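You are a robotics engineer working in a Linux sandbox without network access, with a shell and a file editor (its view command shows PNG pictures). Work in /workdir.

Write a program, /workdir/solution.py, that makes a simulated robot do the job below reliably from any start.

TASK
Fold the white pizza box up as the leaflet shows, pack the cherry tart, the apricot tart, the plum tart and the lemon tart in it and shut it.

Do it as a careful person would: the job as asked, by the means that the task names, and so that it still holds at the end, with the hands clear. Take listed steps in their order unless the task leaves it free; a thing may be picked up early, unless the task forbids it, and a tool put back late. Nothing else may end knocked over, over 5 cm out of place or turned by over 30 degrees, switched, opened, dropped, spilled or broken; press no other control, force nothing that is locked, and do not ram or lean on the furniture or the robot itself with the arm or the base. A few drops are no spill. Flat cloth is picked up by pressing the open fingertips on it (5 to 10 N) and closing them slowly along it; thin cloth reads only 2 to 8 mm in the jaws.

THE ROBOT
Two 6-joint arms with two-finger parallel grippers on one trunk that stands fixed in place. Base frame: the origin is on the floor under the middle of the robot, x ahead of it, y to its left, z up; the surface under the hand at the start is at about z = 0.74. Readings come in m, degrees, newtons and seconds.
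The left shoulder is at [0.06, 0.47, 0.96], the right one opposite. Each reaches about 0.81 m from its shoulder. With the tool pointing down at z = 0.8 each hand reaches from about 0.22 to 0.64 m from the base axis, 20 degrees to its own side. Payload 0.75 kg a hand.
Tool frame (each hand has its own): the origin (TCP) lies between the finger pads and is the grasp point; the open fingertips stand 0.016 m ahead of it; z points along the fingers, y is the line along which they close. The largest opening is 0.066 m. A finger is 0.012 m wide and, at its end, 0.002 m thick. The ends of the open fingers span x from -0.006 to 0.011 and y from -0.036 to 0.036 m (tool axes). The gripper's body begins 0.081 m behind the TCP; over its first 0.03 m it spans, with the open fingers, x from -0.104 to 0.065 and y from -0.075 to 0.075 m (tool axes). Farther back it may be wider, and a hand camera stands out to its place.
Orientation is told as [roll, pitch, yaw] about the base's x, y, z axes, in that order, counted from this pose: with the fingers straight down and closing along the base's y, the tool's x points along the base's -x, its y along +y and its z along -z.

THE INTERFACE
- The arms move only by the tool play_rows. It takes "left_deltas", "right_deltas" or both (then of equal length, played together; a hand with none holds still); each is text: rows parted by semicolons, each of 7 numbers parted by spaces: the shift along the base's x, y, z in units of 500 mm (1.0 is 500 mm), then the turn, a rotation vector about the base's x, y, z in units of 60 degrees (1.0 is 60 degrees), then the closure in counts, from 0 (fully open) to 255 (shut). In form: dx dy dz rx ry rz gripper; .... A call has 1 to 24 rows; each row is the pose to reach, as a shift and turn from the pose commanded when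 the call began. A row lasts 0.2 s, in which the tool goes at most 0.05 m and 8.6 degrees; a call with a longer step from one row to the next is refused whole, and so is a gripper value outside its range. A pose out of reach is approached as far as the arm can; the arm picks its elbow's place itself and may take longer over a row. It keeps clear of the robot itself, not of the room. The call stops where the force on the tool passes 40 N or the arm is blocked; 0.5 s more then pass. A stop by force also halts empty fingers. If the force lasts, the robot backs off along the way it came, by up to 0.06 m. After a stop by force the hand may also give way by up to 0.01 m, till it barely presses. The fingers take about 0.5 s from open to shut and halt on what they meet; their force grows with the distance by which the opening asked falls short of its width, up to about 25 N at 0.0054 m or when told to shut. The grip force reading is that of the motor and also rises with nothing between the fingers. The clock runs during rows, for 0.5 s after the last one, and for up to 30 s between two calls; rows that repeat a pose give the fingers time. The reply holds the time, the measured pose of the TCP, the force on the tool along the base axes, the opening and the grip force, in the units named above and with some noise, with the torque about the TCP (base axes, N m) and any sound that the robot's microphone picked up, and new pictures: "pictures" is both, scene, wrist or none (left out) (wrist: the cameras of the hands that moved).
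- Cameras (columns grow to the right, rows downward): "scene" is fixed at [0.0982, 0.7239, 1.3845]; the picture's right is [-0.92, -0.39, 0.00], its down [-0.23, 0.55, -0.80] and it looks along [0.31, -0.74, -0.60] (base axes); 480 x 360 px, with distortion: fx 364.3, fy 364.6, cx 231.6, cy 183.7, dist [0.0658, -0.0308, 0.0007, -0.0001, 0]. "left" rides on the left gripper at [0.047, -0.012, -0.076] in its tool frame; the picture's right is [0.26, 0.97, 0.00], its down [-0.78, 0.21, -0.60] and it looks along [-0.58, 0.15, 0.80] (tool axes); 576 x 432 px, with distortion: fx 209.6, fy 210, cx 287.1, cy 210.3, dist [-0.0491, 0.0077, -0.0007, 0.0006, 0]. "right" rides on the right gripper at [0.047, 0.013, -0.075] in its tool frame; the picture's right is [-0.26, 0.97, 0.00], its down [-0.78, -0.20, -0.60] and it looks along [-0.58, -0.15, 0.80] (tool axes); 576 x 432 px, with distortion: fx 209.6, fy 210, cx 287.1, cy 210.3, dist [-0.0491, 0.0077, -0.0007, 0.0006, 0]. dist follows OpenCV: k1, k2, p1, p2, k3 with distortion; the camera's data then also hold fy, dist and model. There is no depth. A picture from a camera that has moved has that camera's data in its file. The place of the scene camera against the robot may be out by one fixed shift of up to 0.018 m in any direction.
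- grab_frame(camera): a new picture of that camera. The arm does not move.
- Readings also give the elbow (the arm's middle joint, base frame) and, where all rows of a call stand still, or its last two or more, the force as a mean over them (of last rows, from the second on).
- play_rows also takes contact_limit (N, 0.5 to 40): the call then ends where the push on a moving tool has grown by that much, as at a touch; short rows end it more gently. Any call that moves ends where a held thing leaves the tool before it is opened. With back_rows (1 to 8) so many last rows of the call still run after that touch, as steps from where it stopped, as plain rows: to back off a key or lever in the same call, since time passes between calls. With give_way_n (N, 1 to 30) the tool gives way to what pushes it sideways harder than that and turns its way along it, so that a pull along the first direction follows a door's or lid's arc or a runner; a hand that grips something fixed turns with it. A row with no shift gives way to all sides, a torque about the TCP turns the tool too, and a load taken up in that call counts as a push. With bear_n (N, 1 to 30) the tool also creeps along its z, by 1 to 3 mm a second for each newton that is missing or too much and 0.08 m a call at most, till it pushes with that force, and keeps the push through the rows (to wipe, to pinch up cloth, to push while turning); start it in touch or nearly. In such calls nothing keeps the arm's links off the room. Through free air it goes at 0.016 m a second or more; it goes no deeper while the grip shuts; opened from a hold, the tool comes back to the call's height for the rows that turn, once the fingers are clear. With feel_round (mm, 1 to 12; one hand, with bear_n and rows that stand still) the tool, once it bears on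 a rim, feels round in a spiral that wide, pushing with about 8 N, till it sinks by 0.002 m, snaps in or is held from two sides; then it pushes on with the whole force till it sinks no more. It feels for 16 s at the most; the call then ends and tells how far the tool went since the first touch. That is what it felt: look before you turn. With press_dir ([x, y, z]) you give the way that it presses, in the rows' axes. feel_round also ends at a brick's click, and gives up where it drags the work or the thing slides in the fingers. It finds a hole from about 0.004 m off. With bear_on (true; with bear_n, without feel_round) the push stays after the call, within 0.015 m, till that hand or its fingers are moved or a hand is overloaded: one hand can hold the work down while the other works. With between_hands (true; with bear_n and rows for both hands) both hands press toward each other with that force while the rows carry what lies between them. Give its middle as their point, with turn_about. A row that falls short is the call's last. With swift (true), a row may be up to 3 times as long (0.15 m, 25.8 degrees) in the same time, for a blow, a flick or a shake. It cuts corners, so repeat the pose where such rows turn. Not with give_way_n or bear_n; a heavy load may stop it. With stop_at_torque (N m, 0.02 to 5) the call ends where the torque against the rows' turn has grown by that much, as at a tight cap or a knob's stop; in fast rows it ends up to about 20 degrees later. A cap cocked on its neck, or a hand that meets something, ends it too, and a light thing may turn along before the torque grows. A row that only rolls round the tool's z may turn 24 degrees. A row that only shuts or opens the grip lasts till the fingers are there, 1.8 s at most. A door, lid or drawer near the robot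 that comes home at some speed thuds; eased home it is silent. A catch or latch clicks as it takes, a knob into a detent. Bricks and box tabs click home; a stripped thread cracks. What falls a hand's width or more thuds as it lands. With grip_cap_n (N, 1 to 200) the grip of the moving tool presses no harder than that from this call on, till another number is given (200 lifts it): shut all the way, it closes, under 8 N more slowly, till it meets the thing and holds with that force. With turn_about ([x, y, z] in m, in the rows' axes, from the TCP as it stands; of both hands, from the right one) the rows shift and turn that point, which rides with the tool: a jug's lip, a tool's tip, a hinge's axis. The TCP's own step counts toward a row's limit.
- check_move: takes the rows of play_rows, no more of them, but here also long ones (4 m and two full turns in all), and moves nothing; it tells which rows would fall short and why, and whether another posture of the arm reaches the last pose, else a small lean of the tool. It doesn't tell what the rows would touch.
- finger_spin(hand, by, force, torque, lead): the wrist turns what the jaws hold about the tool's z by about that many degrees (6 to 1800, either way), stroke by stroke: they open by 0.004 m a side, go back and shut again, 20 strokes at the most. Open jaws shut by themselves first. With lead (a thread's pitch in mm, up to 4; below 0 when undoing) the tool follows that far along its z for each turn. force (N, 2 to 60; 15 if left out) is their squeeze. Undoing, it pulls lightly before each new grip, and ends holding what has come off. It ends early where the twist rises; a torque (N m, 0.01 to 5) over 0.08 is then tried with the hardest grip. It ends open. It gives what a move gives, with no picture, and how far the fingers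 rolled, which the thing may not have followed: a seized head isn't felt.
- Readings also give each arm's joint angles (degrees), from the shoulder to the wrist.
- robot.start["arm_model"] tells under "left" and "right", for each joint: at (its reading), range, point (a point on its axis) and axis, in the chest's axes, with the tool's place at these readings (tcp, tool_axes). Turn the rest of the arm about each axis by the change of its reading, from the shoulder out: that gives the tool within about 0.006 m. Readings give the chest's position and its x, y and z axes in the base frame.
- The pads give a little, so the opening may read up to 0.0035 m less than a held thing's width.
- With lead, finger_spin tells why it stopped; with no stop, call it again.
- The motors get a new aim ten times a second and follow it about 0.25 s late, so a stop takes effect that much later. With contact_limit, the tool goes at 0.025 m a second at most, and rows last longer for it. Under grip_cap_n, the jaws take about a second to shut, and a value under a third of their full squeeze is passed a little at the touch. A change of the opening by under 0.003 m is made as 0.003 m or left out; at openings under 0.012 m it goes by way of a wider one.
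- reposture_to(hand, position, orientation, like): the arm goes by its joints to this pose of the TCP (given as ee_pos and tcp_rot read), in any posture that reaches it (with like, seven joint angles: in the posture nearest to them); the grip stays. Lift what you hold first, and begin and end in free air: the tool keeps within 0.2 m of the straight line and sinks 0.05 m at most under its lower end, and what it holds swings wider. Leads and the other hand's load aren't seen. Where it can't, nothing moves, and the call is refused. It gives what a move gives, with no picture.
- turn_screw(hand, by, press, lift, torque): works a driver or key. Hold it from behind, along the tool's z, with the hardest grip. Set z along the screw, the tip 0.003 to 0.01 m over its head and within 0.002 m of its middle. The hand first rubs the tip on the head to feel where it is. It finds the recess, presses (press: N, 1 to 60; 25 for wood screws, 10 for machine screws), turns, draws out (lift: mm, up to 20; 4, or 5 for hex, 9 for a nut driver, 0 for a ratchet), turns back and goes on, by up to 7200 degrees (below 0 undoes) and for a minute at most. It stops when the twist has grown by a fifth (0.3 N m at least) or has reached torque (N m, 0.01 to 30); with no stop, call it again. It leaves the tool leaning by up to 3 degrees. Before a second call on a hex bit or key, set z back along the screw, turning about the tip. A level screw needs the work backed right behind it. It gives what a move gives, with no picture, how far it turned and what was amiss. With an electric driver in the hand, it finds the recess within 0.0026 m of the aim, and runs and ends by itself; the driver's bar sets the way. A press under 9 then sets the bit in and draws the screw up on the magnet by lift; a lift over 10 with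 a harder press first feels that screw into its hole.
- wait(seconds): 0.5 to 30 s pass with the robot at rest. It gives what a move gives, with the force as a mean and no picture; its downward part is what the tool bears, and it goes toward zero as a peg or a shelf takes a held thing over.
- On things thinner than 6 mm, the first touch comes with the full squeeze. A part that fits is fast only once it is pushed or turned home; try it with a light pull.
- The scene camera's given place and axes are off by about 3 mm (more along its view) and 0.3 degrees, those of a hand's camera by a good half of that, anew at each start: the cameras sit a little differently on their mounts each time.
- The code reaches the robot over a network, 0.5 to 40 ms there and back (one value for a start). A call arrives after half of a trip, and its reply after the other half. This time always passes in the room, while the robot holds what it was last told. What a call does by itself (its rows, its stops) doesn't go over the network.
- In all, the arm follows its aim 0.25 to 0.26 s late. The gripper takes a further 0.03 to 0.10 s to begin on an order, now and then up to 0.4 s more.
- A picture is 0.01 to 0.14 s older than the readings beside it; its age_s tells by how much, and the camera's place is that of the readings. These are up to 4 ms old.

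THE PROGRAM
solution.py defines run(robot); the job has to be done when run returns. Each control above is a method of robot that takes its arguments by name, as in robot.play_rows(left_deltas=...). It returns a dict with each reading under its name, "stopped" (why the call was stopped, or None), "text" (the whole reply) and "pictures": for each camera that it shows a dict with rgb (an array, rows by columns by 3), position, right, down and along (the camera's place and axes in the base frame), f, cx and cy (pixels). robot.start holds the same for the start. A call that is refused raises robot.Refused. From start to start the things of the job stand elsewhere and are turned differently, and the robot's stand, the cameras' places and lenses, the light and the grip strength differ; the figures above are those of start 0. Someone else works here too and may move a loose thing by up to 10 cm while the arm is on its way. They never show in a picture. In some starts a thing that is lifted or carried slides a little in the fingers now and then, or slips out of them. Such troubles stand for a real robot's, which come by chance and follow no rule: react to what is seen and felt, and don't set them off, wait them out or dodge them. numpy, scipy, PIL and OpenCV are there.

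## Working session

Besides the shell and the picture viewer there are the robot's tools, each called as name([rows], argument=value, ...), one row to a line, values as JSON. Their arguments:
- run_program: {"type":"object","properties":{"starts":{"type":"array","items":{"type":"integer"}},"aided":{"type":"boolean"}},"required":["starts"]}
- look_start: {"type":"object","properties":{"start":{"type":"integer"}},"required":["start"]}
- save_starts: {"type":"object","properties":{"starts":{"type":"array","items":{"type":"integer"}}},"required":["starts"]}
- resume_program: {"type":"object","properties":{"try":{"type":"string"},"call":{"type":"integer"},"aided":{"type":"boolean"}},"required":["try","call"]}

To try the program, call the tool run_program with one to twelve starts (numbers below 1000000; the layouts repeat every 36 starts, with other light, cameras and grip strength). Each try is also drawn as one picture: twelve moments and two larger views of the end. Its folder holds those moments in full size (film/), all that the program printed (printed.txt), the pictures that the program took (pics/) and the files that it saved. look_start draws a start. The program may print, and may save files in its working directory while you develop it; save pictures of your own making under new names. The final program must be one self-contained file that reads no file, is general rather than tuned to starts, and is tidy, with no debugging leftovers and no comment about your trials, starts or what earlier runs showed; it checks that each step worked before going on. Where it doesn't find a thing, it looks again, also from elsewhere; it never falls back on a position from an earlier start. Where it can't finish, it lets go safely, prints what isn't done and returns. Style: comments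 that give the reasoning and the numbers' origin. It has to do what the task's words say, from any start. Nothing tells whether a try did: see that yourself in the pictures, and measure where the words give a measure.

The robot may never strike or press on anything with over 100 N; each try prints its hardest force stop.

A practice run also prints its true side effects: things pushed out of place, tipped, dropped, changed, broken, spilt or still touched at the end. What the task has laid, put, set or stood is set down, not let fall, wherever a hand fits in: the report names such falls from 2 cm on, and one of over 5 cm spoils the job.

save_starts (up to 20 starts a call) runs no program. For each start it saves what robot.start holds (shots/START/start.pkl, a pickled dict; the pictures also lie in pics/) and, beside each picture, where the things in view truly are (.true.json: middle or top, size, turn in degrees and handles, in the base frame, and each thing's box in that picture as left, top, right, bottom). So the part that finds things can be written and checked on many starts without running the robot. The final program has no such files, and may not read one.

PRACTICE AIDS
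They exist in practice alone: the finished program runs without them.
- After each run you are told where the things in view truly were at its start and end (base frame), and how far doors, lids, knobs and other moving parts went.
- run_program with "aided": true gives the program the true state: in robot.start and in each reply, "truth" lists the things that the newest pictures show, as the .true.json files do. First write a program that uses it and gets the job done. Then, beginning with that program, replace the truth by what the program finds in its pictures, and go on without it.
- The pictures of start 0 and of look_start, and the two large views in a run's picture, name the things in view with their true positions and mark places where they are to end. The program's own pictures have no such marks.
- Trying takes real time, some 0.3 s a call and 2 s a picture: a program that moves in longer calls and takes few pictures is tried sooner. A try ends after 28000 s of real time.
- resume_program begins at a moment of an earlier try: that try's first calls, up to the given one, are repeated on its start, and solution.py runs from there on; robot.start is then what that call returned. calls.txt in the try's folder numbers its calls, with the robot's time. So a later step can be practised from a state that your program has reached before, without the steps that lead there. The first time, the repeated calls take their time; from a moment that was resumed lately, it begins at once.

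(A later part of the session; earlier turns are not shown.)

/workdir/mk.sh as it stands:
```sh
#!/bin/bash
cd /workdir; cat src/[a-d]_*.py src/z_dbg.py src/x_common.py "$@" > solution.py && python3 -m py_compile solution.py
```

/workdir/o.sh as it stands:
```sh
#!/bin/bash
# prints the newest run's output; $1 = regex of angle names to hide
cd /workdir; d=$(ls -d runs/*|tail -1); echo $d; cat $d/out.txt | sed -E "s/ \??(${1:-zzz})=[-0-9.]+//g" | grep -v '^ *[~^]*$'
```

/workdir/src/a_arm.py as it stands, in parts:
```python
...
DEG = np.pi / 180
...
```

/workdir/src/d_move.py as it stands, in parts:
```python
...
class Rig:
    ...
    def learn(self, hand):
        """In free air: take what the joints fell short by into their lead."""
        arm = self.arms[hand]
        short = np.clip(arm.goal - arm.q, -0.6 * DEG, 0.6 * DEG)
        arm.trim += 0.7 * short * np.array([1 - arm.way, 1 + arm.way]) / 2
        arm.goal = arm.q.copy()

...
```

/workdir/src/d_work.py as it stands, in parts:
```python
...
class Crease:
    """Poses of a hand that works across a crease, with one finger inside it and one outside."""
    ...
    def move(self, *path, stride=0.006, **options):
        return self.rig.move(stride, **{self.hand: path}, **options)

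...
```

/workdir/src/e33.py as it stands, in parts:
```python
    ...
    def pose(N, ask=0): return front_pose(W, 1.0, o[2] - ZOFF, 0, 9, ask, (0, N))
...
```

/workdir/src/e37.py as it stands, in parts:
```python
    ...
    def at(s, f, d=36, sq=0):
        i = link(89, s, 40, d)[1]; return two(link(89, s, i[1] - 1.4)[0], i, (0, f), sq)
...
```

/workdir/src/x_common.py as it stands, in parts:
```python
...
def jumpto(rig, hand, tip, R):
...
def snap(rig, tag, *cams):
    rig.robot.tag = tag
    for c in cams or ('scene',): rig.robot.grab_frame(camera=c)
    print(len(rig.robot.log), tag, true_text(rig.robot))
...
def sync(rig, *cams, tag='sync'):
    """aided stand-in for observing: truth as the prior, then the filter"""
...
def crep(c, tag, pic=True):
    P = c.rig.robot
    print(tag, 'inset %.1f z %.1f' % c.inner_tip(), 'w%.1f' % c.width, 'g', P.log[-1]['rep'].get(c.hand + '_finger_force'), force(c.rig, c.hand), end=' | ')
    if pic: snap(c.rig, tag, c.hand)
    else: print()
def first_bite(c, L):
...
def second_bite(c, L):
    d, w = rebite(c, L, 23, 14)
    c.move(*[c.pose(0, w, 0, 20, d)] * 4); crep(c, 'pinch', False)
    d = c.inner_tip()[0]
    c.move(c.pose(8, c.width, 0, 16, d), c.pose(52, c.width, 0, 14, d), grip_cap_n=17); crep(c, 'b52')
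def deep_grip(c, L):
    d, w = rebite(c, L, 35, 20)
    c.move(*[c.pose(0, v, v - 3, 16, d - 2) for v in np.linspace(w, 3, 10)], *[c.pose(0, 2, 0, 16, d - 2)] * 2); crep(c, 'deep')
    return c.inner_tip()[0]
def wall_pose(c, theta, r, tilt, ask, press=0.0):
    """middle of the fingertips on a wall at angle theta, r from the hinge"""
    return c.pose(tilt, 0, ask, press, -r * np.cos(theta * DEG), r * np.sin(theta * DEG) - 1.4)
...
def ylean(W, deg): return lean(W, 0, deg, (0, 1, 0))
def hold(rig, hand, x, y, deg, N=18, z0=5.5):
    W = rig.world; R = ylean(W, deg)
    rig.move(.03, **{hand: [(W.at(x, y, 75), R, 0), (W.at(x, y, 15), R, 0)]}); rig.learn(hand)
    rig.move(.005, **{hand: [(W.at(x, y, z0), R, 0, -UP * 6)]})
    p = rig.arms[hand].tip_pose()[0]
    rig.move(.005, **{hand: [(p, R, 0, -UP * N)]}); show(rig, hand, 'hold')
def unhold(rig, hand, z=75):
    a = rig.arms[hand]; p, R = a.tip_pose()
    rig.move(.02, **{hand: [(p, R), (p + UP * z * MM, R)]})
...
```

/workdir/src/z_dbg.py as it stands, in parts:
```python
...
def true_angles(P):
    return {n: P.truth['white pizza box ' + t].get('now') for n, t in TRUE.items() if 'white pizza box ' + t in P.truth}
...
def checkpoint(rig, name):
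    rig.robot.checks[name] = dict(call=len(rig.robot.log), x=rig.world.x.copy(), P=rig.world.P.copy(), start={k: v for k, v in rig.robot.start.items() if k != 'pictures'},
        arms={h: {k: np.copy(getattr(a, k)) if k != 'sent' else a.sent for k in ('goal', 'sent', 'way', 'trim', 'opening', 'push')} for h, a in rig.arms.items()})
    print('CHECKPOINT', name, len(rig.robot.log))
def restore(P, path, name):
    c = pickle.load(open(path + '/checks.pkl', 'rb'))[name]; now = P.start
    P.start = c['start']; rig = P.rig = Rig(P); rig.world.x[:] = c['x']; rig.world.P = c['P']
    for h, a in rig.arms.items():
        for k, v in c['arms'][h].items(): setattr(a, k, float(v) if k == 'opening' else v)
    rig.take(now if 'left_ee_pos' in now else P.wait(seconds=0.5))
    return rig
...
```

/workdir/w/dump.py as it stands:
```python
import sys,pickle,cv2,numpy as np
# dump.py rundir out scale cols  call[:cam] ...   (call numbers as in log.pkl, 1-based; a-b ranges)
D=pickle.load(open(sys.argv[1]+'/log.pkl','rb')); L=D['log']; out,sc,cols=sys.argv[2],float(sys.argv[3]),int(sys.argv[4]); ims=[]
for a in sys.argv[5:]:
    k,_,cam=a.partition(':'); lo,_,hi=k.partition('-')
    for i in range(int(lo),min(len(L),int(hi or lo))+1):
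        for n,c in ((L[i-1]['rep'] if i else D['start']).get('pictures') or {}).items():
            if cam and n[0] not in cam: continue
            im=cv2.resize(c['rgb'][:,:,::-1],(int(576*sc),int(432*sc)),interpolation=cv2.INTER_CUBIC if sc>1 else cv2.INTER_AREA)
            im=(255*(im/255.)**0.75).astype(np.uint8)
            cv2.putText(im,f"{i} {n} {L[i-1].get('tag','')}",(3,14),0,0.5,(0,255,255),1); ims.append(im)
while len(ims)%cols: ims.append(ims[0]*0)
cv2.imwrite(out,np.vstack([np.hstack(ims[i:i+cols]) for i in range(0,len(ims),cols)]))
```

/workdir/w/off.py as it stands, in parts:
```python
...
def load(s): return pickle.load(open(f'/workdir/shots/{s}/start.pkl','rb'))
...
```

```bash
cd /workdir; cat src/x_common.py src/e47.py
```

```text
def lean(W, dx, dy, yaxis):
    """tool axes: z leaning toward box x by dx deg and y by dy deg"""
    return frame(W.towards(np.tan(dx * DEG), np.tan(dy * DEG), -1), W.towards(*yaxis))
def jumpto(rig, hand, tip, R):
    a = rig.arms[hand]; found = []
    for roll in (a.q[5] / DEG, -120, 0, 120):
        for q4 in (a.q[3], 0):
            seed = a.q.copy(); seed[5] = roll * DEG; seed[3] = q4
            q, miss = a.joints_for(tip, R, seed)
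            if miss < 1e-3: found.append((np.abs(q - a.q).sum(), q))
    q = min(found, key=lambda f: f[0])[1]
    rig.jump(hand, q)
def finger(point, R, s, w):
    return point - R[:, 1] * s * w / 2, R, w
def calibrate(rig):
    W, P = rig.world, rig.robot
    adopt_truth(rig, True)
    print('q0', W.update([W.view(n, P.start['pictures'][n]) for n in ('scene', 'left', 'right')]))
    jumpto(rig, 'left', W.at(-20, 300, 200), lean(W, 0, -20, (1, 0, 0)))
    jumpto(rig, 'right', W.at(-20, -220, 200), lean(W, 0, 20, (-1, 0, 0)))
    print(rig.look('scene', 'left', 'right')[0])
    rig.move(left=[(W.at(-20, 200, 100), lean(W, 0, -35, (1, 0, 0)))], right=[(W.at(-40, -150, 100), lean(W, 10, 20, (-1, 0, 0)))])
    for h in HANDS: show(rig, h); rig.learn(h)
    print(rig.look('left', 'right')[0])
def snap(rig, tag, *cams):
    rig.robot.tag = tag
    for c in cams or ('scene',): rig.robot.grab_frame(camera=c)
    print(len(rig.robot.log), tag, true_text(rig.robot))
def panel_pose(W, name, x, y, zdir, ysign, **angles):
    """tip at flat-blank point (x,y) of a panel, tool z along flat direction zdir, closing along the panel normal"""
    R, t = W.frames(**angles)[name]
    return R @ np.array([x, y, 0]) * MM + t, frame(R @ np.r_[zdir, 0], R[:, 2] * ysign)
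def force(rig, hand):
    rep = next(e['rep'] for e in rig.robot.log[::-1] if hand + '_wrist_force' in e['rep']); return np.array(rep[hand + '_wrist_force'])
def tips(rig, hand):
    a = rig.arms[hand]; p, R = a.tip_pose(); return [rig.world.local(p + s * R[:, 1] * a.width / 2) for s in SIDES]
OFFSET = np.array([-1.6, 7.5]) * MM
def sync(rig, *cams, tag='sync'):
    """aided stand-in for observing: truth as the prior, then the filter"""
    P, W = rig.robot, rig.world
    pics = {c: P.grab_frame(camera=c)['pictures'][c] for c in cams}
    b = P.truth['white pizza box']; W.x[PLACE][:2] = np.array(b['centre'][:2]) + OFFSET; W.x[YAW] = b['yaw'] * DEG
    for n, a in true_angles(P).items(): W.expect(n, a, 0.5)
    W.loosen(2, 0.8)
    q = W.update([W.view(c, pics[c]) for c in cams])
    print(len(P.log), tag, 'q%.2f' % q, 'off', (W.x[PLACE][:2] - b['centre'][:2]) / MM, 'yaw%.1f' % (W.x[YAW] / DEG), true_text(P))
def crep(c, tag, pic=True):
    P = c.rig.robot
    print(tag, 'inset %.1f z %.1f' % c.inner_tip(), 'w%.1f' % c.width, 'g', P.log[-1]['rep'].get(c.hand + '_finger_force'), force(c.rig, c.hand), end=' | ')
    if pic: snap(c.rig, tag, c.hand)
    else: print()
def first_bite(c, L):
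    t = -np.degrees(2.4 / L)
    c.move(c.pose(t, L + 2, L + 12, inset=3.5, rise=8), c.pose(t, L + 2, L + 12, inset=3.5), c.pose(t, L + 2, L + 12, 6, 3.5), stride=.004)
    c.level = c.inner_tip()[1]
    c.move(c.pose(t, L + 2, L + 7, 6, 3.5), *[c.pose(t, L + 2, L + 2, 6, 3.5)] * 2)
    d = c.inner_tip()[0]
    c.move(c.pose(t, L + 2, L + 2, 22, d))
    c.move(*[c.pose(t, L + 2, 0, 22, d)] * 5, grip_cap_n=12); crep(c, 'pinch', False)
    for tilt, cap, N in ((13, 12, 21), (22, 16, 20), (28, 19, 17), (52, 19, 16)):
        c.move(c.pose(tilt, c.width, 0, N, c.inner_tip()[0]), stride=.005, grip_cap_n=cap); crep(c, f'a{tilt}', tilt > 50)
        if c.width < L - 10: raise Failed('slipped')
def rebite(c, L, rest, cap):
    d = c.inner_tip()[0]
    v = c.width
    c.move(c.pose(rest + 5, v, 0, 14, d), *[c.pose(rest + 5, v + 2, v + 4, 10, d)] * 2, c.pose(rest, v + 4, v + 4, 0, d + 1, 2), stride=.008)
    w = L * np.cos(rest * DEG) + 5; d += 3.5
    c.move(*[c.pose(rest, L + 10, L + 10, 0, d, 3)] * 2, c.pose(0, L + 10, L + 10, 0, d, 3), c.pose(0, L + 10, L + 10, 6, d), c.pose(0, w + 3, w + 3, 20, d), stride=.006, grip_cap_n=cap); crep(c, 'open')
    return c.inner_tip()[0], w
def second_bite(c, L):
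    d, w = rebite(c, L, 23, 14)
    c.move(*[c.pose(0, w, 0, 20, d)] * 4); crep(c, 'pinch', False)
    d = c.inner_tip()[0]
    c.move(c.pose(8, c.width, 0, 16, d), c.pose(52, c.width, 0, 14, d), grip_cap_n=17); crep(c, 'b52')
def deep_grip(c, L):
    d, w = rebite(c, L, 35, 20)
    c.move(*[c.pose(0, v, v - 3, 16, d - 2) for v in np.linspace(w, 3, 10)], *[c.pose(0, 2, 0, 16, d - 2)] * 2); crep(c, 'deep')
    return c.inner_tip()[0]
def wall_pose(c, theta, r, tilt, ask, press=0.0):
    """middle of the fingertips on a wall at angle theta, r from the hinge"""
    return c.pose(tilt, 0, ask, press, -r * np.cos(theta * DEG), r * np.sin(theta * DEG) - 1.4)
def overbend(c, d, L, r=24, last=56):
    c.move(c.pose(48, 2, 0, 12, d + 1), stride=.01, grip_cap_n=200); crep(c, 't48')
    c.move(c.pose(-5, 2, 0, 12, d), c.pose(-5, 14, 24, 0, d + 4, 3), wall_pose(c, 72, r, -8, 24), stride=.01); crep(c, 'released')
    c.move(*[wall_pose(c, 74, r, -8, 0)] * 3); crep(c, 'shallow')
    c.move(*[wall_pose(c, 85 + t, r, t, 0, 8) for t in range(0, 50, 8)], stride=.01); crep(c, 's48')
    for t in range(52, last + 1, 4):
        c.move(wall_pose(c, 85 + t, r, t, 0, 8)); crep(c, f's{t}')
    c.move(*[wall_pose(c, 85 + t, r, t, 0, 8) for t in (45, 30, 15, 0)], wall_pose(c, 78, r, -7, 0, 0), stride=.012)
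    c.move(*[wall_pose(c, 78, r, -7, 24)] * 2, wall_pose(c, 82, 75, -7, 24), stride=.015); crep(c, 'done')
def ylean(W, deg): return lean(W, 0, deg, (0, 1, 0))
def hold(rig, hand, x, y, deg, N=18, z0=5.5):
    W = rig.world; R = ylean(W, deg)
    rig.move(.03, **{hand: [(W.at(x, y, 75), R, 0), (W.at(x, y, 15), R, 0)]}); rig.learn(hand)
    rig.move(.005, **{hand: [(W.at(x, y, z0), R, 0, -UP * 6)]})
    p = rig.arms[hand].tip_pose()[0]
    rig.move(.005, **{hand: [(p, R, 0, -UP * N)]}); show(rig, hand, 'hold')
def unhold(rig, hand, z=75):
    a = rig.arms[hand]; p, R = a.tip_pose()
    rig.move(.02, **{hand: [(p, R), (p + UP * z * MM, R)]})
def ear_path(W, end, s, r, angles, R, z=25):
    e = -1 if end == 'front' else 1
    return [(W.at(s * (95.7 - r * np.sin(t * DEG)), e * (93.2 + r * np.cos(t * DEG)), z), R, 0) for t in angles]
def sweep(rig, hand, end, s, deg, last=135):
    W = rig.world; R = ylean(W, deg); r = 43 if end == 'front' else 38
    p0 = ear_path(W, end, s, r + 4, [-32], R)[0]
    rig.move(.03, **{hand: [(p0[0] + UP * .06, R, 0), p0]})
    rig.move(.012, **{hand: ear_path(W, end, s, r, np.linspace(-15, last, 11), R)}); show(rig, hand, 'swept'); snap(rig, 'swept', hand)
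    back = ear_path(W, end, s, r, np.linspace(last, 55, 5), R)
    rig.move(.02, **{hand: back + [(back[-1][0] + UP * .06, R, 0)]}); snap(rig, 'rest', hand)
def drag(rig, goal, yaw, spots, N=8):
    W = rig.world
    Rs = {h: ylean(W, spots[h][2]) for h in HANDS}
    rig.move(.03, **{h: [(W.at(*spots[h][:2], 75), Rs[h], 0), (W.at(*spots[h][:2], 15), Rs[h], 0)] for h in HANDS})
    rig.move(.005, **{h: [(W.at(*spots[h][:2], 5.5), Rs[h], 0, -UP * N)] for h in HANDS})
    centre, dyaw = W.at(0, 0), yaw * DEG - W.x[YAW]; paths = {}
    for h in HANDS:
        p = rig.arms[h].tip_pose()[0]
        pts = [centre + t * (np.r_[goal, TABLE] - centre) + turn(UP * dyaw * t) @ (p - centre) for t in np.linspace(0, 1, 5)]
        paths[h] = [(b, Rs[h], 0, -UP * N + .45 * N * unit(b - a)) for a, b in zip(pts, pts[1:])]
    rig.move(.008, **paths)
    for h in HANDS: show(rig, h, 'dragged')
    rig.move(.02, **{h: [(rig.arms[h].tip_pose()[0], Rs[h]), (rig.arms[h].tip_pose()[0] + UP * .075, Rs[h])] for h in HANDS})
def front_pose(W, y, z, tilt, w, ask=None, push=(0, 0), x=0):
    """outer (lower) fingertip at y inward of the front hinge, z over the table; tilt>0 leans over the box"""
    t = tilt * DEG; inward = W.towards(0, 1); across = inward * np.cos(t) - UP * np.sin(t)
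    R = frame(-inward * np.sin(t) - UP * np.cos(t), across)
    return W.at(x, -96.6 + y, z + ZOFF) + across * w / 2 * MM, R, (w if ask is None else ask) * MM, W.towards(0, push[0], -push[1])
ZOFF = 2.6
def recover(rig):
    for h, a in rig.arms.items():
        a.push = -(force(rig, h) if rig.robot.log else np.array(rig.robot.start[h + '_wrist_force']))
        a.sent = a.chain.forward(a.q + a.lead(a.q, np.zeros(6)) + a.give(a.q, a.push))[:2]; a.goal = a.q.copy()
class Front:
    def __init__(s, rig, N=20):
        s.rig = rig; s.bias = np.zeros(2); s.N = N; s.hold = rig.arms['left'].goal.copy()
    def outer(s):
        y, z = tips(s.rig, 'right')[0][1:]; return np.array([y + 96.6, z - ZOFF])
    def go(s, tag, path, stride=.008, gain=(.8, 0), pic=False):
        rig, W = s.rig, s.rig.world
        poses = [front_pose(W, p[0] + s.bias[0], p[1] + s.bias[1], *p[2:]) for p in path]
        tracks = {'right': rig.track('right', poses, stride)}
        tracks['left'] = [(s.hold, 0, -UP * s.N - .5 * push * [1, 1, 0]) for _, _, push in tracks['right']]
        try: rig.play(tracks)
        except Halted: recover(rig)
        e = np.array(path[-1][:2]) - s.outer(); s.bias += e * gain
        print(tag, 'e', e, 'bias', s.bias, 'w%.1f' % (rig.arms['right'].width / MM), force(rig, 'right'), 'g', rig.robot.log[-1]['rep']['right_finger_force'], end=' | ')
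        snap(rig, tag, *(('left', 'right') if pic else ('left',)))
def link(phi, sigma, r, d=38):
    """outer tip on the front wall, inner tip on the inner wall -> (y, z, tilt, w) of the outer tip"""
    top = np.interp(sigma, [47, 100, 130, 160, 180], [1, 15, 35, 65, 90])
    u = lambda a: np.array([-np.cos(a * DEG), np.sin(a * DEG)]); n = lambda a: -u(a + 90)
    o = np.array([0, 1.4]) + r * u(phi) + 1.4 * n(phi)
    i = np.array([0, 1.4]) + 48 * u(phi) + 6.8 * u(phi + top) + d * u(phi + sigma) + 1.4 * n(phi + sigma)
    return o, i
def two(o, i, push, squeeze=0):
    v = i - o; w = np.linalg.norm(v)
    return (o[0], o[1], -np.degrees(np.arctan2(v[1], v[0])), w, max(0, w - squeeze), push)
def foot(P):
    A = true_angles(P); a, b, c = (A[n] * DEG for n in ('front', 'top', 'inner')); l = 1.5 * np.pi - a - b - c
    y = -96.6 - 48 * np.cos(a) - 6.8 * np.cos(a + b); z = 48 * np.sin(a) + 6.8 * np.sin(a + b)
    return 'foot y%.2f L%.2f' % (y + 49 * np.sin(l), (z - 1.4 - 1.4 * abs(np.sin(l))) / np.cos(l))
def experiment(P):
    rig = restore(P, '/workdir/runs/067_start8', 'ears'); W = rig.world
    unhold(rig, 'right', 90)
    c = Crease(rig, 'left', (0, 327.4), (0, 1), 1); c.level = 5.8
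    c.move(c.pose(0, 42, 52, rise=90), c.pose(0, 42, 52, rise=25), stride=.03); rig.learn('left'); sync(rig, 'left')
    first_bite(c, 40); second_bite(c, 40); d = deep_grip(c, 40)
    c.move(c.pose(48, 2, 0, 12, d + 1), stride=.01, grip_cap_n=200); crep(c, 't48')
    c.move(c.pose(0, 2, 0, 8, d), stride=.01)
    hold(rig, 'right', 0, 50, 25, 14)
    checkpoint(rig, 'flap')
    def up(b, ask=0): return (W.at(0, 96.6 + 229 * np.cos(b * DEG), 5.5 + 229 * np.sin(b * DEG)), ylean(W, 0), ask)
    for a, b in ((5, 30), (35, 70)):
        rig.move(.02, left=[up(v) for v in np.arange(a, b + 1, 5)]); snap(rig, 'lift', 'left', 'scene')
    rig.move(.02, left=[up(v) for v in np.arange(65, 34, -5)])
    p = up(35, .03); rig.move(.02, left=[p, p, (p[0] + UP * .08,) + p[1:]]); snap(rig, 'free', 'left', 'scene')
    unhold(rig, 'right', 90)
    checkpoint(rig, 'lifted')
    R = ylean(W, 30)
    rig.move(.03, right=[(W.at(0, -125, 90), R, 0), (W.at(0, -115, 22), R, 0), (W.at(0, -101, 22), R, 0)])
    def one(b): return (W.at(0, 96.6 + 200 * np.cos(b * DEG) + 3 * np.sin(b * DEG), 4 + 200 * np.sin(b * DEG)), ylean(W, -np.interp(b, [60, 90], [55, 35])), 0)
    def two(f): return (W.at(0, 96.6 - 150 * np.cos(f * DEG) + 3 * np.sin(f * DEG), 52 + 150 * np.sin(f * DEG) + 3 * np.cos(f * DEG)), ylean(W, -35), 0)
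    rig.move(.03, left=[(W.at(0, 340, 220), ylean(W, -45), 0), (W.at(0, 345, 115), ylean(W, -55), 0), one(28)]); snap(rig, 'behind', 'scene')
    rig.move(.02, left=[one(b) for b in range(35, 91, 5)]); snap(rig, 'up', 'scene', 'right')
    checkpoint(rig, 'up')
    last = 90
    for f in (70, 60, 56, 52, 48, 42, 35, 25):
        rig.move(.01, left=[two(v) for v in np.linspace(last, f, 4)[1:]]); last = f; snap(rig, 'f%d' % f, 'right', 'scene')
        if f == 60: checkpoint(rig, 'f60')
    checkpoint(rig, 'f25')
```

```bash
cd /workdir
cat > src/e48.py <<'E'
def experiment(P):
    rig = restore(P, '/workdir/runs/071_start8', 'lifted'); W = rig.world
    def one(b, r=205): return (W.at(0, 96.6 + r * np.cos(b * DEG) + 3 * np.sin(b * DEG), 4 + r * np.sin(b * DEG)), ylean(W, -np.interp(b, [60, 90], [55, 35])), 0)
    def two(f): return (W.at(0, 96.6 - 150 * np.cos(f * DEG) + 3 * np.sin(f * DEG), 52 + 150 * np.sin(f * DEG) + 3 * np.cos(f * DEG)), ylean(W, -35), 0)
    R = ylean(W, 30)
    rig.move(.03, right=[(W.at(0, -135, 90), R, 0), (W.at(0, -125, 30), R, 0), (W.at(0, -104, 30), R, 0)])
    rig.move(.03, left=[(W.at(0, 360, 200), ylean(W, -45), 0), (W.at(0, 360, 60), ylean(W, -55), 0), (W.at(0, 340, 40), ylean(W, -55), 0), one(10)]); snap(rig, 'behind', 'scene')
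    for a, b in ((15, 45), (50, 70), (75, 90)):
        rig.move(.02, left=[one(v) for v in range(a, b + 1, 5)]); snap(rig, 'up', 'scene', 'right')
    checkpoint(rig, 'up')
    last = 90
    for f in (70, 60, 56, 52, 48, 42, 35, 25):
        rig.move(.01, left=[two(v) for v in np.linspace(last, f, 4)[1:]]); last = f; snap(rig, 'f%d' % f, 'right', 'scene')
        if f == 60: checkpoint(rig, 'f60')
    checkpoint(rig, 'f25')
E
./mk.sh src/e48.py
```

```text
(no output)
```

resume_program(try="071_start8", call=514, aided=true)

```text
start 8: the program ran to its end; ended at 657 s after 34 calls; force stops 1, the hardest at 40 N; side effects: tart box lid is still touched; tart box front is still touched; picture: runs/072_start8/film.png
truly, at the start (base frame, m): white pizza box middle [0.41, -0.125, 0.741], turned -2.0 degrees; cherry tart middle [0.361, 0.388, 0.751], turned -47.0 degrees; white pizza box inside top [0.41, -0.123, 0.743], turned -2.0 degrees; apricot tart middle [0.45, -0.415, 0.751], turned 57.0 degrees; plum tart middle [0.538, 0.393, 0.751], turned 169.0 degrees; lemon tart middle [0.56, -0.455, 0.751], turned -56.0 degrees; white pizza box inner wall middle [0.403, -0.3, 0.741], turned to 0.0 degrees (shut 90.0, open 0.0); white pizza box wall top middle [0.404, -0.273, 0.741], turned to -0.0 degrees (shut 90.0, open 0.0); white pizza box front wall middle [0.405, -0.246, 0.741], turned to -0.0 degrees (shut 90.0, open 0.0); white pizza box right front ear middle [0.52, -0.252, 0.741], turned to -0.0 degrees (shut 90.0, open 0.0); white pizza box left front ear middle [0.289, -0.243, 0.741], turned to -0.0 degrees (shut 90.0, open 0.0); white pizza box left back ear middle [0.299, -0.001, 0.741], turned to 0.0 degrees (shut 90.0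, open 0.0); white pizza box left lid wing middle [0.313, 0.118, 0.741], turned to 0.0 degrees (shut 90.0, open 0.0); white pizza box back wall middle [0.414, -0.004, 0.741], turned to -0.0 degrees (shut 90.0, open 0.0); white pizza box lid middle [0.418, 0.111, 0.741], turned to 0.0 degrees (shut 90.0, open 0.0); white pizza box right side middle [0.525, -0.129, 0.741], turned to 0.0 degrees (shut 90.0, open 0.0)
truly, at the end (base frame, m): white pizza box middle [0.424, -0.058, 0.766], turned -6.0 degrees; cherry tart middle [0.361, 0.388, 0.751], turned -47.0 degrees; white pizza box inside top [0.424, -0.057, 0.768], turned -6.0 degrees; plum tart middle [0.538, 0.393, 0.751], turned 169.0 degrees; lemon tart middle [0.56, -0.455, 0.751], turned -56.0 degrees; white pizza box wall top middle [0.413, -0.16, 0.789], turned to 92.2 degrees (shut 90.0, open 0.0); white pizza box front wall middle [0.413, -0.157, 0.765], turned to 89.9 degrees (shut 90.0, open 0.0); white pizza box inner wall middle [0.414, -0.15, 0.766], turned to 86.9 degrees (shut 90.0, open 0.0); white pizza box lid middle [0.425, -0.054, 0.887], turned to 41.2 degrees (shut 90.0, open 0.0); white pizza box right front ear middle [0.476, -0.161, 0.766], turned to 90.0 degrees (shut 90.0, open 0.0); white pizza box right lid wing middle [0.513, -0.077, 0.873], turned to 79.2 degrees (shut 90.0, open 0.0); white pizza box left lid wing middle [0.333, -0.057, 0.873], turned to 79.1 degrees (shut 90.0, open 0.0); white pizza box right side middle [0.515, -0.074, 0.789], turned to 89.4 degrees (shut 90.0, open 0.0); white pizza box back wall middle [0.434, 0.028, 0.814], turned to 91.0 degrees (shut 90.0, open 0.0); white pizza box right back ear middle [0.498, 0.013, 0.812], turned to 101.1 degrees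 (shut 90.0, open 0.0); white pizza box left back ear middle [0.368, 0.028, 0.812], turned to 101.3 degrees (shut 90.0, open 0.0)
truly, parts that move: white pizza box inner wall turns from 90 (shut) to 0 (open) degrees: 0 at the start, 0 to 86.9 on the way, 86.9 at the end; white pizza box wall top turns from 90 (shut) to 0 (open) degrees: -0 at the start, -0 to 92.8 on the way, 92.2 at the end; white pizza box front wall turns from 90 (shut) to 0 (open) degrees: -0 at the start, -0 to 90.5 on the way, 89.9 at the end; white pizza box right front ear turns from 90 (shut) to 0 (open) degrees: -0 at the start, -0 to 90.7 on the way, 90 at the end; white pizza box left front ear turns from 90 (shut) to 0 (open) degrees: -0 at the start, -0 to -0 on the way, -0 at the end; white pizza box left back ear turns from 90 (shut) to 0 (open) degrees: 0 at the start, 0 to 101.3 on the way, 101.3 at the end; white pizza box left lid wing turns from 90 (shut) to 0 (open) degrees: 0 at the start, 0 to 80.6 on the way, 79.1 at the end; white pizza box back wall turns from 90 (shut) to 0 (open) degrees: -0 at the start, -0 to 91 on the way, 91 at the end
```

```bash
cd /workdir; ./o.sh 'front|top|inner|fe.'
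```

```text
runs/072_start8
3 behind box(412.0 -48.0 741.0 y-2.0 t0.0) ?back=11.0 lid=7.3 flap=52.8 side+=89.5 ?be+=89.8 wing+=80.5 side-=89.6 ?be-=93.3 wing-=80.5
6 up box(412.0 -53.0 745.0 y-2.0 t2.0) back=28.8 lid=15.9 flap=52.8 side+=89.5 ?be+=89.8 wing+=80.5 side-=89.6 ?be-=93.3 ?wing-=80.5
9 up box(413.0 -50.0 756.0 y-3.0 t9.0) back=40.5 lid=21.6 flap=52.8 side+=89.5 ?be+=89.8 wing+=80.5 ?side-=89.6 ?be-=93.3 wing-=80.5
12 up box(413.0 -49.0 762.0 y-3.0 t12.0) back=57.7 lid=25.6 flap=52.8 side+=89.5 be+=89.8 wing+=80.5 ?side-=89.6 be-=93.3 wing-=80.5
CHECKPOINT up 12
15 f70 box(413.0 -51.0 754.0 y-3.0 t7.0) back=79.7 lid=25.6 flap=52.8 side+=89.5 be+=89.8 wing+=80.5 ?side-=89.6 be-=93.3 wing-=80.5
18 f60 box(414.0 -52.0 751.0 y-4.0 t6.0) back=90.1 lid=25.0 flap=52.8 side+=89.5 be+=89.8 wing+=80.5 ?side-=89.6 be-=93.3 wing-=80.5
CHECKPOINT f60 18
21 f56 box(413.0 -52.0 751.0 y-3.0 t5.0) back=90.5 lid=28.7 flap=52.8 side+=89.5 be+=90.1 wing+=80.5 ?side-=89.6 be-=93.3 wing-=80.5
24 f52 box(413.0 -52.0 751.0 y-3.0 t6.0) back=90.5 lid=33.1 flap=52.8 side+=89.5 be+=90.1 wing+=80.5 ?side-=89.6 be-=93.3 wing-=80.5
27 f48 box(413.0 -52.0 751.0 y-3.0 t5.0) back=90.5 lid=38.3 flap=52.8 side+=89.5 be+=90.1 wing+=80.5 ?side-=89.6 be-=93.3 wing-=80.5
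30 f42 box(416.0 -53.0 754.0 y-4.0 t7.0) back=90.7 lid=41.6 flap=52.8 side+=89.4 be+=92.4 wing+=80.1 ?side-=89.6 be-=93.3 wing-=79.9
33 f35 box(421.0 -57.0 760.0 y-5.0 t11.0) back=90.8 lid=41.5 ?flap=52.8 side+=89.4 be+=97.3 wing+=79.6 ?side-=89.6 be-=97.5 wing-=79.4
34 STOPPED stopped in row 4 (left hand): the force on the tool passed its limit at 40 N (the readings are from after the stop); the commanded pose is now the measured one
Traceback (most recent call last):
  File "solution.py", line 781, in run
    try: experiment(P)
  File "solution.py", line 960, in experiment
    rig.move(.01, left=[two(v) for v in np.linspace(last, f, 4)[1:]]); last = f; snap(rig, 'f%d' % f, 'right', 'scene')
  File "solution.py", line 671, in move
    return self.play({hand: self.track(hand, path, stride) for hand, path in paths.items() if path}, **options)
  File "solution.py", line 649, in play
    raise Halted(reply["stopped"] or "out of reach")
<run_path>.Halted: stopped in row 4 (left hand): the force on the tool passed its limit at 40 N (the readings are from after the stop); the commanded pose is now the measured one
```

```bash
cd /workdir; python3 w/dump.py runs/072_start8 w/a.png 1 3 11:s 17:s 26:s 27:r 29:s 32:s
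```

```text
(no output)
```

View /workdir/w/a.png

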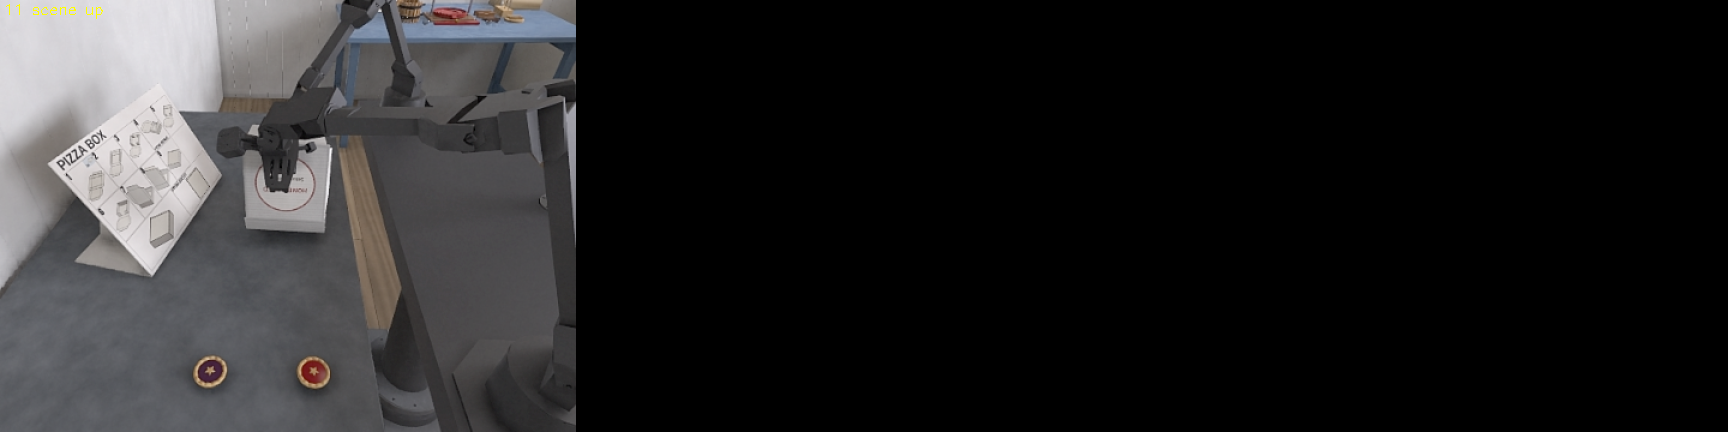

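```bash
cd /workdir; python3 w/dump.py runs/072_start8 w/a.png 1 3 12:r 18:r 27:r 30:r 33:r 32:s; cat w/dump.py | head -30
```

```text
import sys,pickle,cv2,numpy as np
# dump.py rundir out scale cols  call[:cam] ...   (call numbers as in log.pkl, 1-based; a-b ranges)
D=pickle.load(open(sys.argv[1]+'/log.pkl','rb')); L=D['log']; out,sc,cols=sys.argv[2],float(sys.argv[3]),int(sys.argv[4]); ims=[]
for a in sys.argv[5:]:
    k,_,cam=a.partition(':'); lo,_,hi=k.partition('-')
    for i in range(int(lo),min(len(L),int(hi or lo))+1):
        for n,c in ((L[i-1]['rep'] if i else D['start']).get('pictures') or {}).items():
            if cam and n[0] not in cam: continue
            im=cv2.resize(c['rgb'][:,:,::-1],(int(576*sc),int(432*sc)),interpolation=cv2.INTER_CUBIC if sc>1 else cv2.INTER_AREA)
            im=(255*(im/255.)**0.75).astype(np.uint8)
            cv2.putText(im,f"{i} {n} {L[i-1].get('tag','')}",(3,14),0,0.5,(0,255,255),1); ims.append(im)
while len(ims)%cols: ims.append(ims[0]*0)
cv2.imwrite(out,np.vstack([np.hstack(ims[i:i+cols]) for i in range(0,len(ims),cols)]))
```

View /workdir/w/a.png

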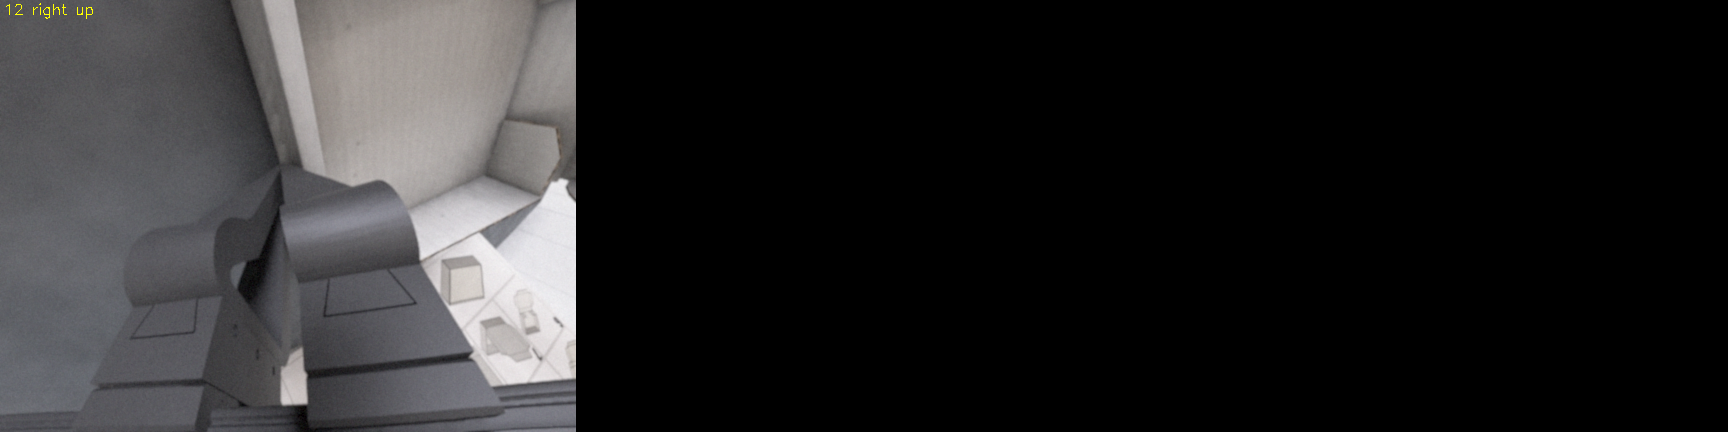

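```bash
cd /workdir; ls -la runs/072_start8 runs/072_start8/pics | head -50; python3 -c "
import pickle
L=pickle.load(open('runs/072_start8/log.pkl','rb'))['log']; print(len(L)); print([(i+1,e['name'],list((e['rep'].get('pictures') or {}))) for i,e in enumerate(L)])"; df -h . | tail -1
```

```text
runs/072_start8:
total 14408
drwxr-xr-x  4 agent agent     4096 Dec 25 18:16 .
drwxr-xr-x 75 agent agent     4096 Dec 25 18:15 ..
-rw-r--r--  1 agent agent    12159 Jan  1  1970 calls.txt
-rw-r--r--  1 agent agent   100155 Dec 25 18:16 checks.pkl
drwxr-xr-x  2 agent agent     4096 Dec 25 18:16 film
-rw-r--r--  1 agent agent  1187506 Jan  1  1970 film.png
-rw-r--r--  1 agent agent 13377147 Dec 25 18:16 log.pkl
-rw-r--r--  1 agent agent     3007 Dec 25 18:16 out.txt
drwxr-xr-x  2 agent agent     4096 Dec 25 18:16 pics
-rw-r--r--  1 agent agent        0 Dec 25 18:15 printed.txt
-rw-r--r--  1 agent agent    50927 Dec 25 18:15 solution.py

runs/072_start8/pics:
total 5932
drwxr-xr-x 2 agent agent   4096 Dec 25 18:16 .
drwxr-xr-x 4 agent agent   4096 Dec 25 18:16 ..
-rw-r--r-- 1 agent agent    277 Jan  1  1970 581_scene.json
-rw-r--r-- 1 agent agent 225045 Jan  1  1970 581_scene.png
-rw-r--r-- 1 agent agent    277 Jan  1  1970 583_scene.json
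-rw-r--r-- 1 agent agent 219520 Jan  1  1970 583_scene.png
-rw-r--r-- 1 agent agent    276 Jan  1  1970 584_right.json
-rw-r--r-- 1 agent agent 349915 Jan  1  1970 584_right.png
-rw-r--r-- 1 agent agent    277 Jan  1  1970 586_scene.json
-rw-r--r-- 1 agent agent 218418 Jan  1  1970 586_scene.png
-rw-r--r-- 1 agent agent    277 Jan  1  1970 587_right.json
-rw-r--r-- 1 agent agent 349123 Jan  1  1970 587_right.png
-rw-r--r-- 1 agent agent    277 Jan  1  1970 589_scene.json
-rw-r--r-- 1 agent agent 218350 Jan  1  1970 589_scene.png
-rw-r--r-- 1 agent agent    277 Jan  1  1970 590_right.json
-rw-r--r-- 1 agent agent 348789 Jan  1  1970 590_right.png
-rw-r--r-- 1 agent agent    278 Jan  1  1970 592_right.json
-rw-r--r-- 1 agent agent 349567 Jan  1  1970 592_right.png
-rw-r--r-- 1 agent agent    277 Jan  1  1970 593_scene.json
-rw-r--r-- 1 agent agent 221315 Jan  1  1970 593_scene.png
-rw-r--r-- 1 agent agent    276 Jan  1  1970 595_right.json
-rw-r--r-- 1 agent agent 348706 Jan  1  1970 595_right.png
-rw-r--r-- 1 agent agent    277 Jan  1  1970 596_scene.json
-rw-r--r-- 1 agent agent 223104 Jan  1  1970 596_scene.png
-rw-r--r-- 1 agent agent    276 Jan  1  1970 598_right.json
-rw-r--r-- 1 agent agent 347649 Jan  1  1970 598_right.png
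-rw-r--r-- 1 agent agent    277 Jan  1  1970 599_scene.json
-rw-r--r-- 1 agent agent 223149 Jan  1  1970 599_scene.png
-rw-r--r-- 1 agent agent    276 Jan  1  1970 601_right.json
-rw-r--r-- 1 agent agent 348865 Jan  1  1970 601_right.png
-rw-r--r-- 1 agent agent    277 Jan  1  1970 602_scene.json
-rw-r--r-- 1 agent agent 223617 Jan  1  1970 602_scene.png
-rw-r--r-- 1 agent agent    277 Jan  1  1970 604_right.json
-rw-r--r-- 1 agent agent 349775 Jan  1  1970 604_right.png
34
[(1, 'play_rows', []), (2, 'play_rows', []), (3, 'grab_frame', ['scene']), (4, 'play_rows', []), (5, 'grab_frame', ['scene']), (6, 'grab_frame', ['right']), (7, 'play_rows', []), (8, 'grab_frame', ['scene']), (9, 'grab_frame', ['right']), (10, 'play_rows', []), (11, 'grab_frame', ['scene']), (12, 'grab_frame', ['right']), (13, 'play_rows', []), (14, 'grab_frame', ['right']), (15, 'grab_frame', ['scene']), (16, 'play_rows', []), (17, 'grab_frame', ['right']), (18, 'grab_frame', ['scene']), (19, 'play_rows', []), (20, 'grab_frame', ['right']), (21, 'grab_frame', ['scene']), (22, 'play_rows', []), (23, 'grab_frame', ['right']), (24, 'grab_frame', ['scene']), (25, 'play_rows', []), (26, 'grab_frame', ['right']), (27, 'grab_frame', ['scene']), (28, 'play_rows', []), (29, 'grab_frame', ['right']), (30, 'grab_frame', ['scene']), (31, 'play_rows', []), (32, 'grab_frame', ['right']), (33, 'grab_frame', ['scene']), (34, 'play_rows', [])]
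/dev/vda        252G  2.8G   79G   4% /
```

```bash
cd /workdir; cat >> src/x_common.py <<'E'
def over_pose(c, theta, L, push, s=11, tilt=30, up=0):
    t = theta * DEG; f = max(tilt + 21, theta - 90) * DEG
    inset = -L * np.cos(t) - 1.4 * np.sin(t) - s * np.sin(f) - 2 * np.cos(tilt * DEG)
    rise = L * np.sin(t) - 1.4 - 1.4 * np.cos(t) - s * np.cos(f) + 2 * np.sin(tilt * DEG)
    return c.pose(tilt, 0, 0, push, inset, rise + up)
def press_over(c, L, rest, last, N=7, steps=True):
    c.move(over_pose(c, rest, L, 0, up=50), over_pose(c, rest, L, 0, up=10), stride=.03, grip_cap_n=200)
    c.move(over_pose(c, rest, L, 0), over_pose(c, rest, L, N), stride=.005); crep(c, 'touch')
    marks = [m for m in (110, 140) if steps] + [last]; a = rest
    for b in marks:
        c.move(*[over_pose(c, t, L, N) for t in np.linspace(a, b, 6)[1:]], stride=.008); crep(c, f'o{b}'); a = b
def press_off(c, L, last):
    c.move(*[over_pose(c, t, L, 2) for t in np.linspace(last, 95, 6)], over_pose(c, 85, L, 0, up=8), over_pose(c, 85, L, 0, up=50), stride=.015); crep(c, 'off')
E
cat > src/e49.py <<'E'
def experiment(P):
    rig = restore(P, '/workdir/runs/067_start8', 'ears'); W = rig.world
    unhold(rig, 'right', 90)
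    for s in (-1, 1):
        c = Crease(rig, 'left', (s * 86.9, 250), (s, 0), s); c.level = 5.8
        jumpto(rig, 'left', *c.pose(10, 0, rise=120)[:2]); sync(rig, 'left')
        press_over(c, 40, 80.5, 155); press_off(c, 40, 155)
        checkpoint(rig, 'wing%d' % s)
E
./mk.sh src/e49.py; cat src/e44.py
```

```text
def experiment(P):
    rig = restore(P, '/workdir/runs/063_start8', 'off'); W = rig.world
    rig.move(left=[(W.at(0, 150, 120), lean(W, 0, -10, (1, 0, 0)), .05)])
    for s, flip in ((1, 1), (-1, -1)):
        c = Crease(rig, 'left', (s * 86.9, 250), (s, 0), flip); c.level = 5.8
        c.move(c.pose(0, 42, 52, rise=90), c.pose(0, 42, 52, rise=25), stride=.03); rig.learn('left'); sync(rig, 'left')
        first_bite(c, 40); second_bite(c, 40); d = deep_grip(c, 40); checkpoint(rig, 'deep%d' % s); overbend(c, d, 40, r=22)
        sync(rig, 'left', 'scene')
        checkpoint(rig, 'wing%d' % s)
```

resume_program(try="067_start8", call=474, aided=true)

```text
start 8: the program ran to its end; ended at 592 s after 27 calls; force stops 0; side effects: none; picture: runs/073_start8/film.png
truly, at the start (base frame, m): white pizza box middle [0.41, -0.125, 0.741], turned -2.0 degrees; cherry tart middle [0.361, 0.388, 0.751], turned -47.0 degrees; white pizza box inside top [0.41, -0.123, 0.743], turned -2.0 degrees; apricot tart middle [0.45, -0.415, 0.751], turned 57.0 degrees; plum tart middle [0.538, 0.393, 0.751], turned 169.0 degrees; lemon tart middle [0.56, -0.455, 0.751], turned -56.0 degrees; white pizza box inner wall middle [0.403, -0.3, 0.741], turned to 0.0 degrees (shut 90.0, open 0.0); white pizza box wall top middle [0.404, -0.273, 0.741], turned to -0.0 degrees (shut 90.0, open 0.0); white pizza box front wall middle [0.405,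 -0.246, 0.741], turned to -0.0 degrees (shut 90.0, open 0.0); white pizza box right front ear middle [0.52, -0.252, 0.741], turned to -0.0 degrees (shut 90.0, open 0.0); white pizza box left front ear middle [0.289, -0.243, 0.741], turned to -0.0 degrees (shut 90.0, open 0.0); white pizza box left back ear middle [0.299, -0.001, 0.741], turned to 0.0 degrees (shut 90.0, open 0.0); white pizza box left lid wing middle [0.313, 0.118, 0.741], turned to 0.0 degrees (shut 90.0, open 0.0); white pizza box back wall middle [0.414, -0.004, 0.741], turned to -0.0 degrees (shut 90.0, open 0.0); white pizza box lid middle [0.418, 0.111, 0.741], turned to 0.0 degrees (shut 90.0, open 0.0); white pizza box right side middle [0.525, -0.129, 0.741], turned to 0.0 degrees (shut 90.0, open 0.0)
truly, at the end (base frame, m): white pizza box middle [0.413, -0.055, 0.742], turned -3.0 degrees; cherry tart middle [0.361, 0.388, 0.751], turned -47.0 degrees; white pizza box inside top [0.413, -0.054, 0.743], turned -3.0 degrees; apricot tart middle [0.451, -0.415, 0.751], turned 57.0 degrees; plum tart middle [0.538, 0.393, 0.751], turned 169.0 degrees; lemon tart middle [0.56, -0.455, 0.751], turned -56.0 degrees; white pizza box right lid wing middle [0.511, 0.18, 0.76], turned to 88.1 degrees (shut 90.0, open 0.0); white pizza box wall top middle [0.408, -0.149, 0.789], turned to 92.8 degrees (shut 90.0, open 0.0); white pizza box inner wall middle [0.408, -0.145, 0.766], turned to 86.4 degrees (shut 90.0, open 0.0); white pizza box front wall middle [0.408, -0.152, 0.766], turned to 89.4 degrees (shut 90.0, open 0.0); white pizza box left front ear middle [0.346, -0.146, 0.766], turned to 89.6 degrees (shut 90.0, open 0.0); white pizza box right side middle [0.504, -0.06, 0.766], turned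 to 89.5 degrees (shut 90.0, open 0.0); white pizza box left side middle [0.321, -0.051, 0.766], turned to 89.7 degrees (shut 90.0, open 0.0); white pizza box lid middle [0.424, 0.181, 0.741], turned to 0.0 degrees (shut 90.0, open 0.0); white pizza box right back ear middle [0.482, 0.035, 0.766], turned to 90.1 degrees (shut 90.0, open 0.0); white pizza box left back ear middle [0.352, 0.039, 0.766], turned to 93.6 degrees (shut 90.0, open 0.0)
truly, parts that move: white pizza box inner wall turns from 90 (shut) to 0 (open) degrees: 0 at the start, 0 to 86.4 on the way, 86.4 at the end; white pizza box wall top turns from 90 (shut) to 0 (open) degrees: -0 at the start, -0 to 92.8 on the way, 92.8 at the end; white pizza box front wall turns from 90 (shut) to 0 (open) degrees: -0 at the start, -0 to 89.4 on the way, 89.4 at the end; white pizza box right front ear turns from 90 (shut) to 0 (open) degrees: -0 at the start, -0 to 89.6 on the way, 89.6 at the end; white pizza box left front ear turns from 90 (shut) to 0 (open) degrees: -0 at the start, -0 to 89.6 on the way, 89.6 at the end; white pizza box left back ear turns from 90 (shut) to 0 (open) degrees: 0 at the start, 0 to 93.7 on the way, 93.6 at the end; white pizza box left lid wing turns from 90 (shut) to 0 (open) degrees: 0 at the start, 0 to 159.1 on the way, 87.5 at the end; white pizza box back wall turns from 90 (shut) to 0 (open) degrees: -0 at the start, -0 to -0 on the way, -0 at the end
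```

```bash
cd /workdir; ./o.sh 'front|top|inner|fe.|be.|side.'
```

```text
runs/073_start8
3 sync q0.80 off [-0.4  6.8] yaw-2.8 box(411.0 -49.0 742.0 y-2.0 t0.0) ?wing+=80.5 wing-=80.6
touch inset -20.1 z 35.9 w0.0 g 23.9 [-2.7  2.7  6.8] | 6 touch box(411.0 -49.0 742.0 y-2.0 t0.0) flap=0.9 ?wing+=80.5 wing-=80.7
o110 inset 2.9 z 34.4 w0.0 g 24.1 [-0.7 -0.7  4. ] | 8 o110 box(412.0 -51.0 742.0 y-3.0 t0.0) flap=0.9 ?wing+=80.5 wing-=110.7
o140 inset 17.8 z 21.2 w0.0 g 24.7 [-5.5  1.   2.3] | 10 o140 box(412.0 -51.0 742.0 y-3.0 t0.0) flap=0.9 wing+=80.5 wing-=141.1
o155 inset 20.9 z 14.4 w0.0 g 23.9 [ 5.3 -4.5  2.2] | 12 o155 box(412.0 -51.0 742.0 y-3.0 t0.0) flap=0.9 wing+=80.5 wing-=159.1
off inset -14.1 z 85.8 w0.0 g 24.1 [ 7.7 -4.4 -1.7] | 14 off box(415.0 -54.0 742.0 y-4.0 t0.0) ?flap=0.9 ?wing+=80.5 wing-=87.6
CHECKPOINT wing-1 14
16 sync q0.45 off [-0.6  6.2] yaw-4.2 box(415.0 -54.0 742.0 y-4.0 t0.0) flap=0.9 wing+=80.5 ?wing-=87.6
touch inset -18.4 z 36.4 w0.0 g 24.5 [2.9 0.5 5.3] | 19 touch box(415.0 -54.0 742.0 y-4.0 t0.0) flap=0.9 wing+=80.5 ?wing-=87.6
o110 inset 0.9 z 36.0 w0.0 g 24.6 [ 5.3 -1.9  3.8] | 21 o110 box(415.0 -54.0 742.0 y-4.0 t0.0) flap=0.9 wing+=107.9 ?wing-=87.6
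o140 inset 20.3 z 23.8 w0.0 g 24.4 [0.4 0.3 3. ] | 23 o140 box(415.0 -53.0 742.0 y-4.0 t0.0) flap=0.9 wing+=140.4 wing-=87.5
o155 inset 23.8 z 15.1 w0.0 g 23.9 [ 4.6 -2.7  0. ] | 25 o155 box(414.0 -53.0 742.0 y-4.0 t0.0) flap=0.9 wing+=160.2 wing-=87.5
off inset -18.1 z 89.3 w0.0 g 24.5 [ 5.5 -4.7 -0.9] | 27 off box(413.0 -55.0 742.0 y-3.0 t0.0) flap=0.9 wing+=88.1 ?wing-=87.5
CHECKPOINT wing1 27
```

```bash
cd /workdir
cat > src/e50.py <<'E'
def experiment(P):
    rig = restore(P, '/workdir/runs/073_start8', 'wing1'); W = rig.world
    c = Crease(rig, 'left', (0, 327.4), (0, 1), 1); c.level = 5.8
    c.move(c.pose(0, 42, 52, rise=90), c.pose(0, 42, 52, rise=25), stride=.03); rig.learn('left'); sync(rig, 'left')
    first_bite(c, 40); second_bite(c, 40); d = deep_grip(c, 40)
    c.move(c.pose(48, 2, 0, 12, d + 1), stride=.01, grip_cap_n=200); crep(c, 't48')
    c.move(c.pose(-10, 2, 0, 12, d), c.pose(-10, 14, 24, 0, d + 4, 3), wall_pose(c, 72, 70, -8, 24), stride=.01); crep(c, 'released')
    sync(rig, 'left'); checkpoint(rig, 'flap70')
    press_over(c, 40, true_angles(P)['flap'], 176, 9); press_off(c, 40, 176)
    sync(rig, 'left'); checkpoint(rig, 'flap')
    hold(rig, 'right', 0, 60, 35, 8)
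    def one(b, r=205): return (W.at(0, 96.6 + r * np.cos(b * DEG) + 3 * np.sin(b * DEG), 4 + r * np.sin(b * DEG)), ylean(W, -np.interp(b, [60, 90], [55, 35])), 0)
    snap(rig, 'held', 'scene', 'left')
    checkpoint(rig, 'held')
E
./mk.sh src/e50.py
```

```text
(no output)
```

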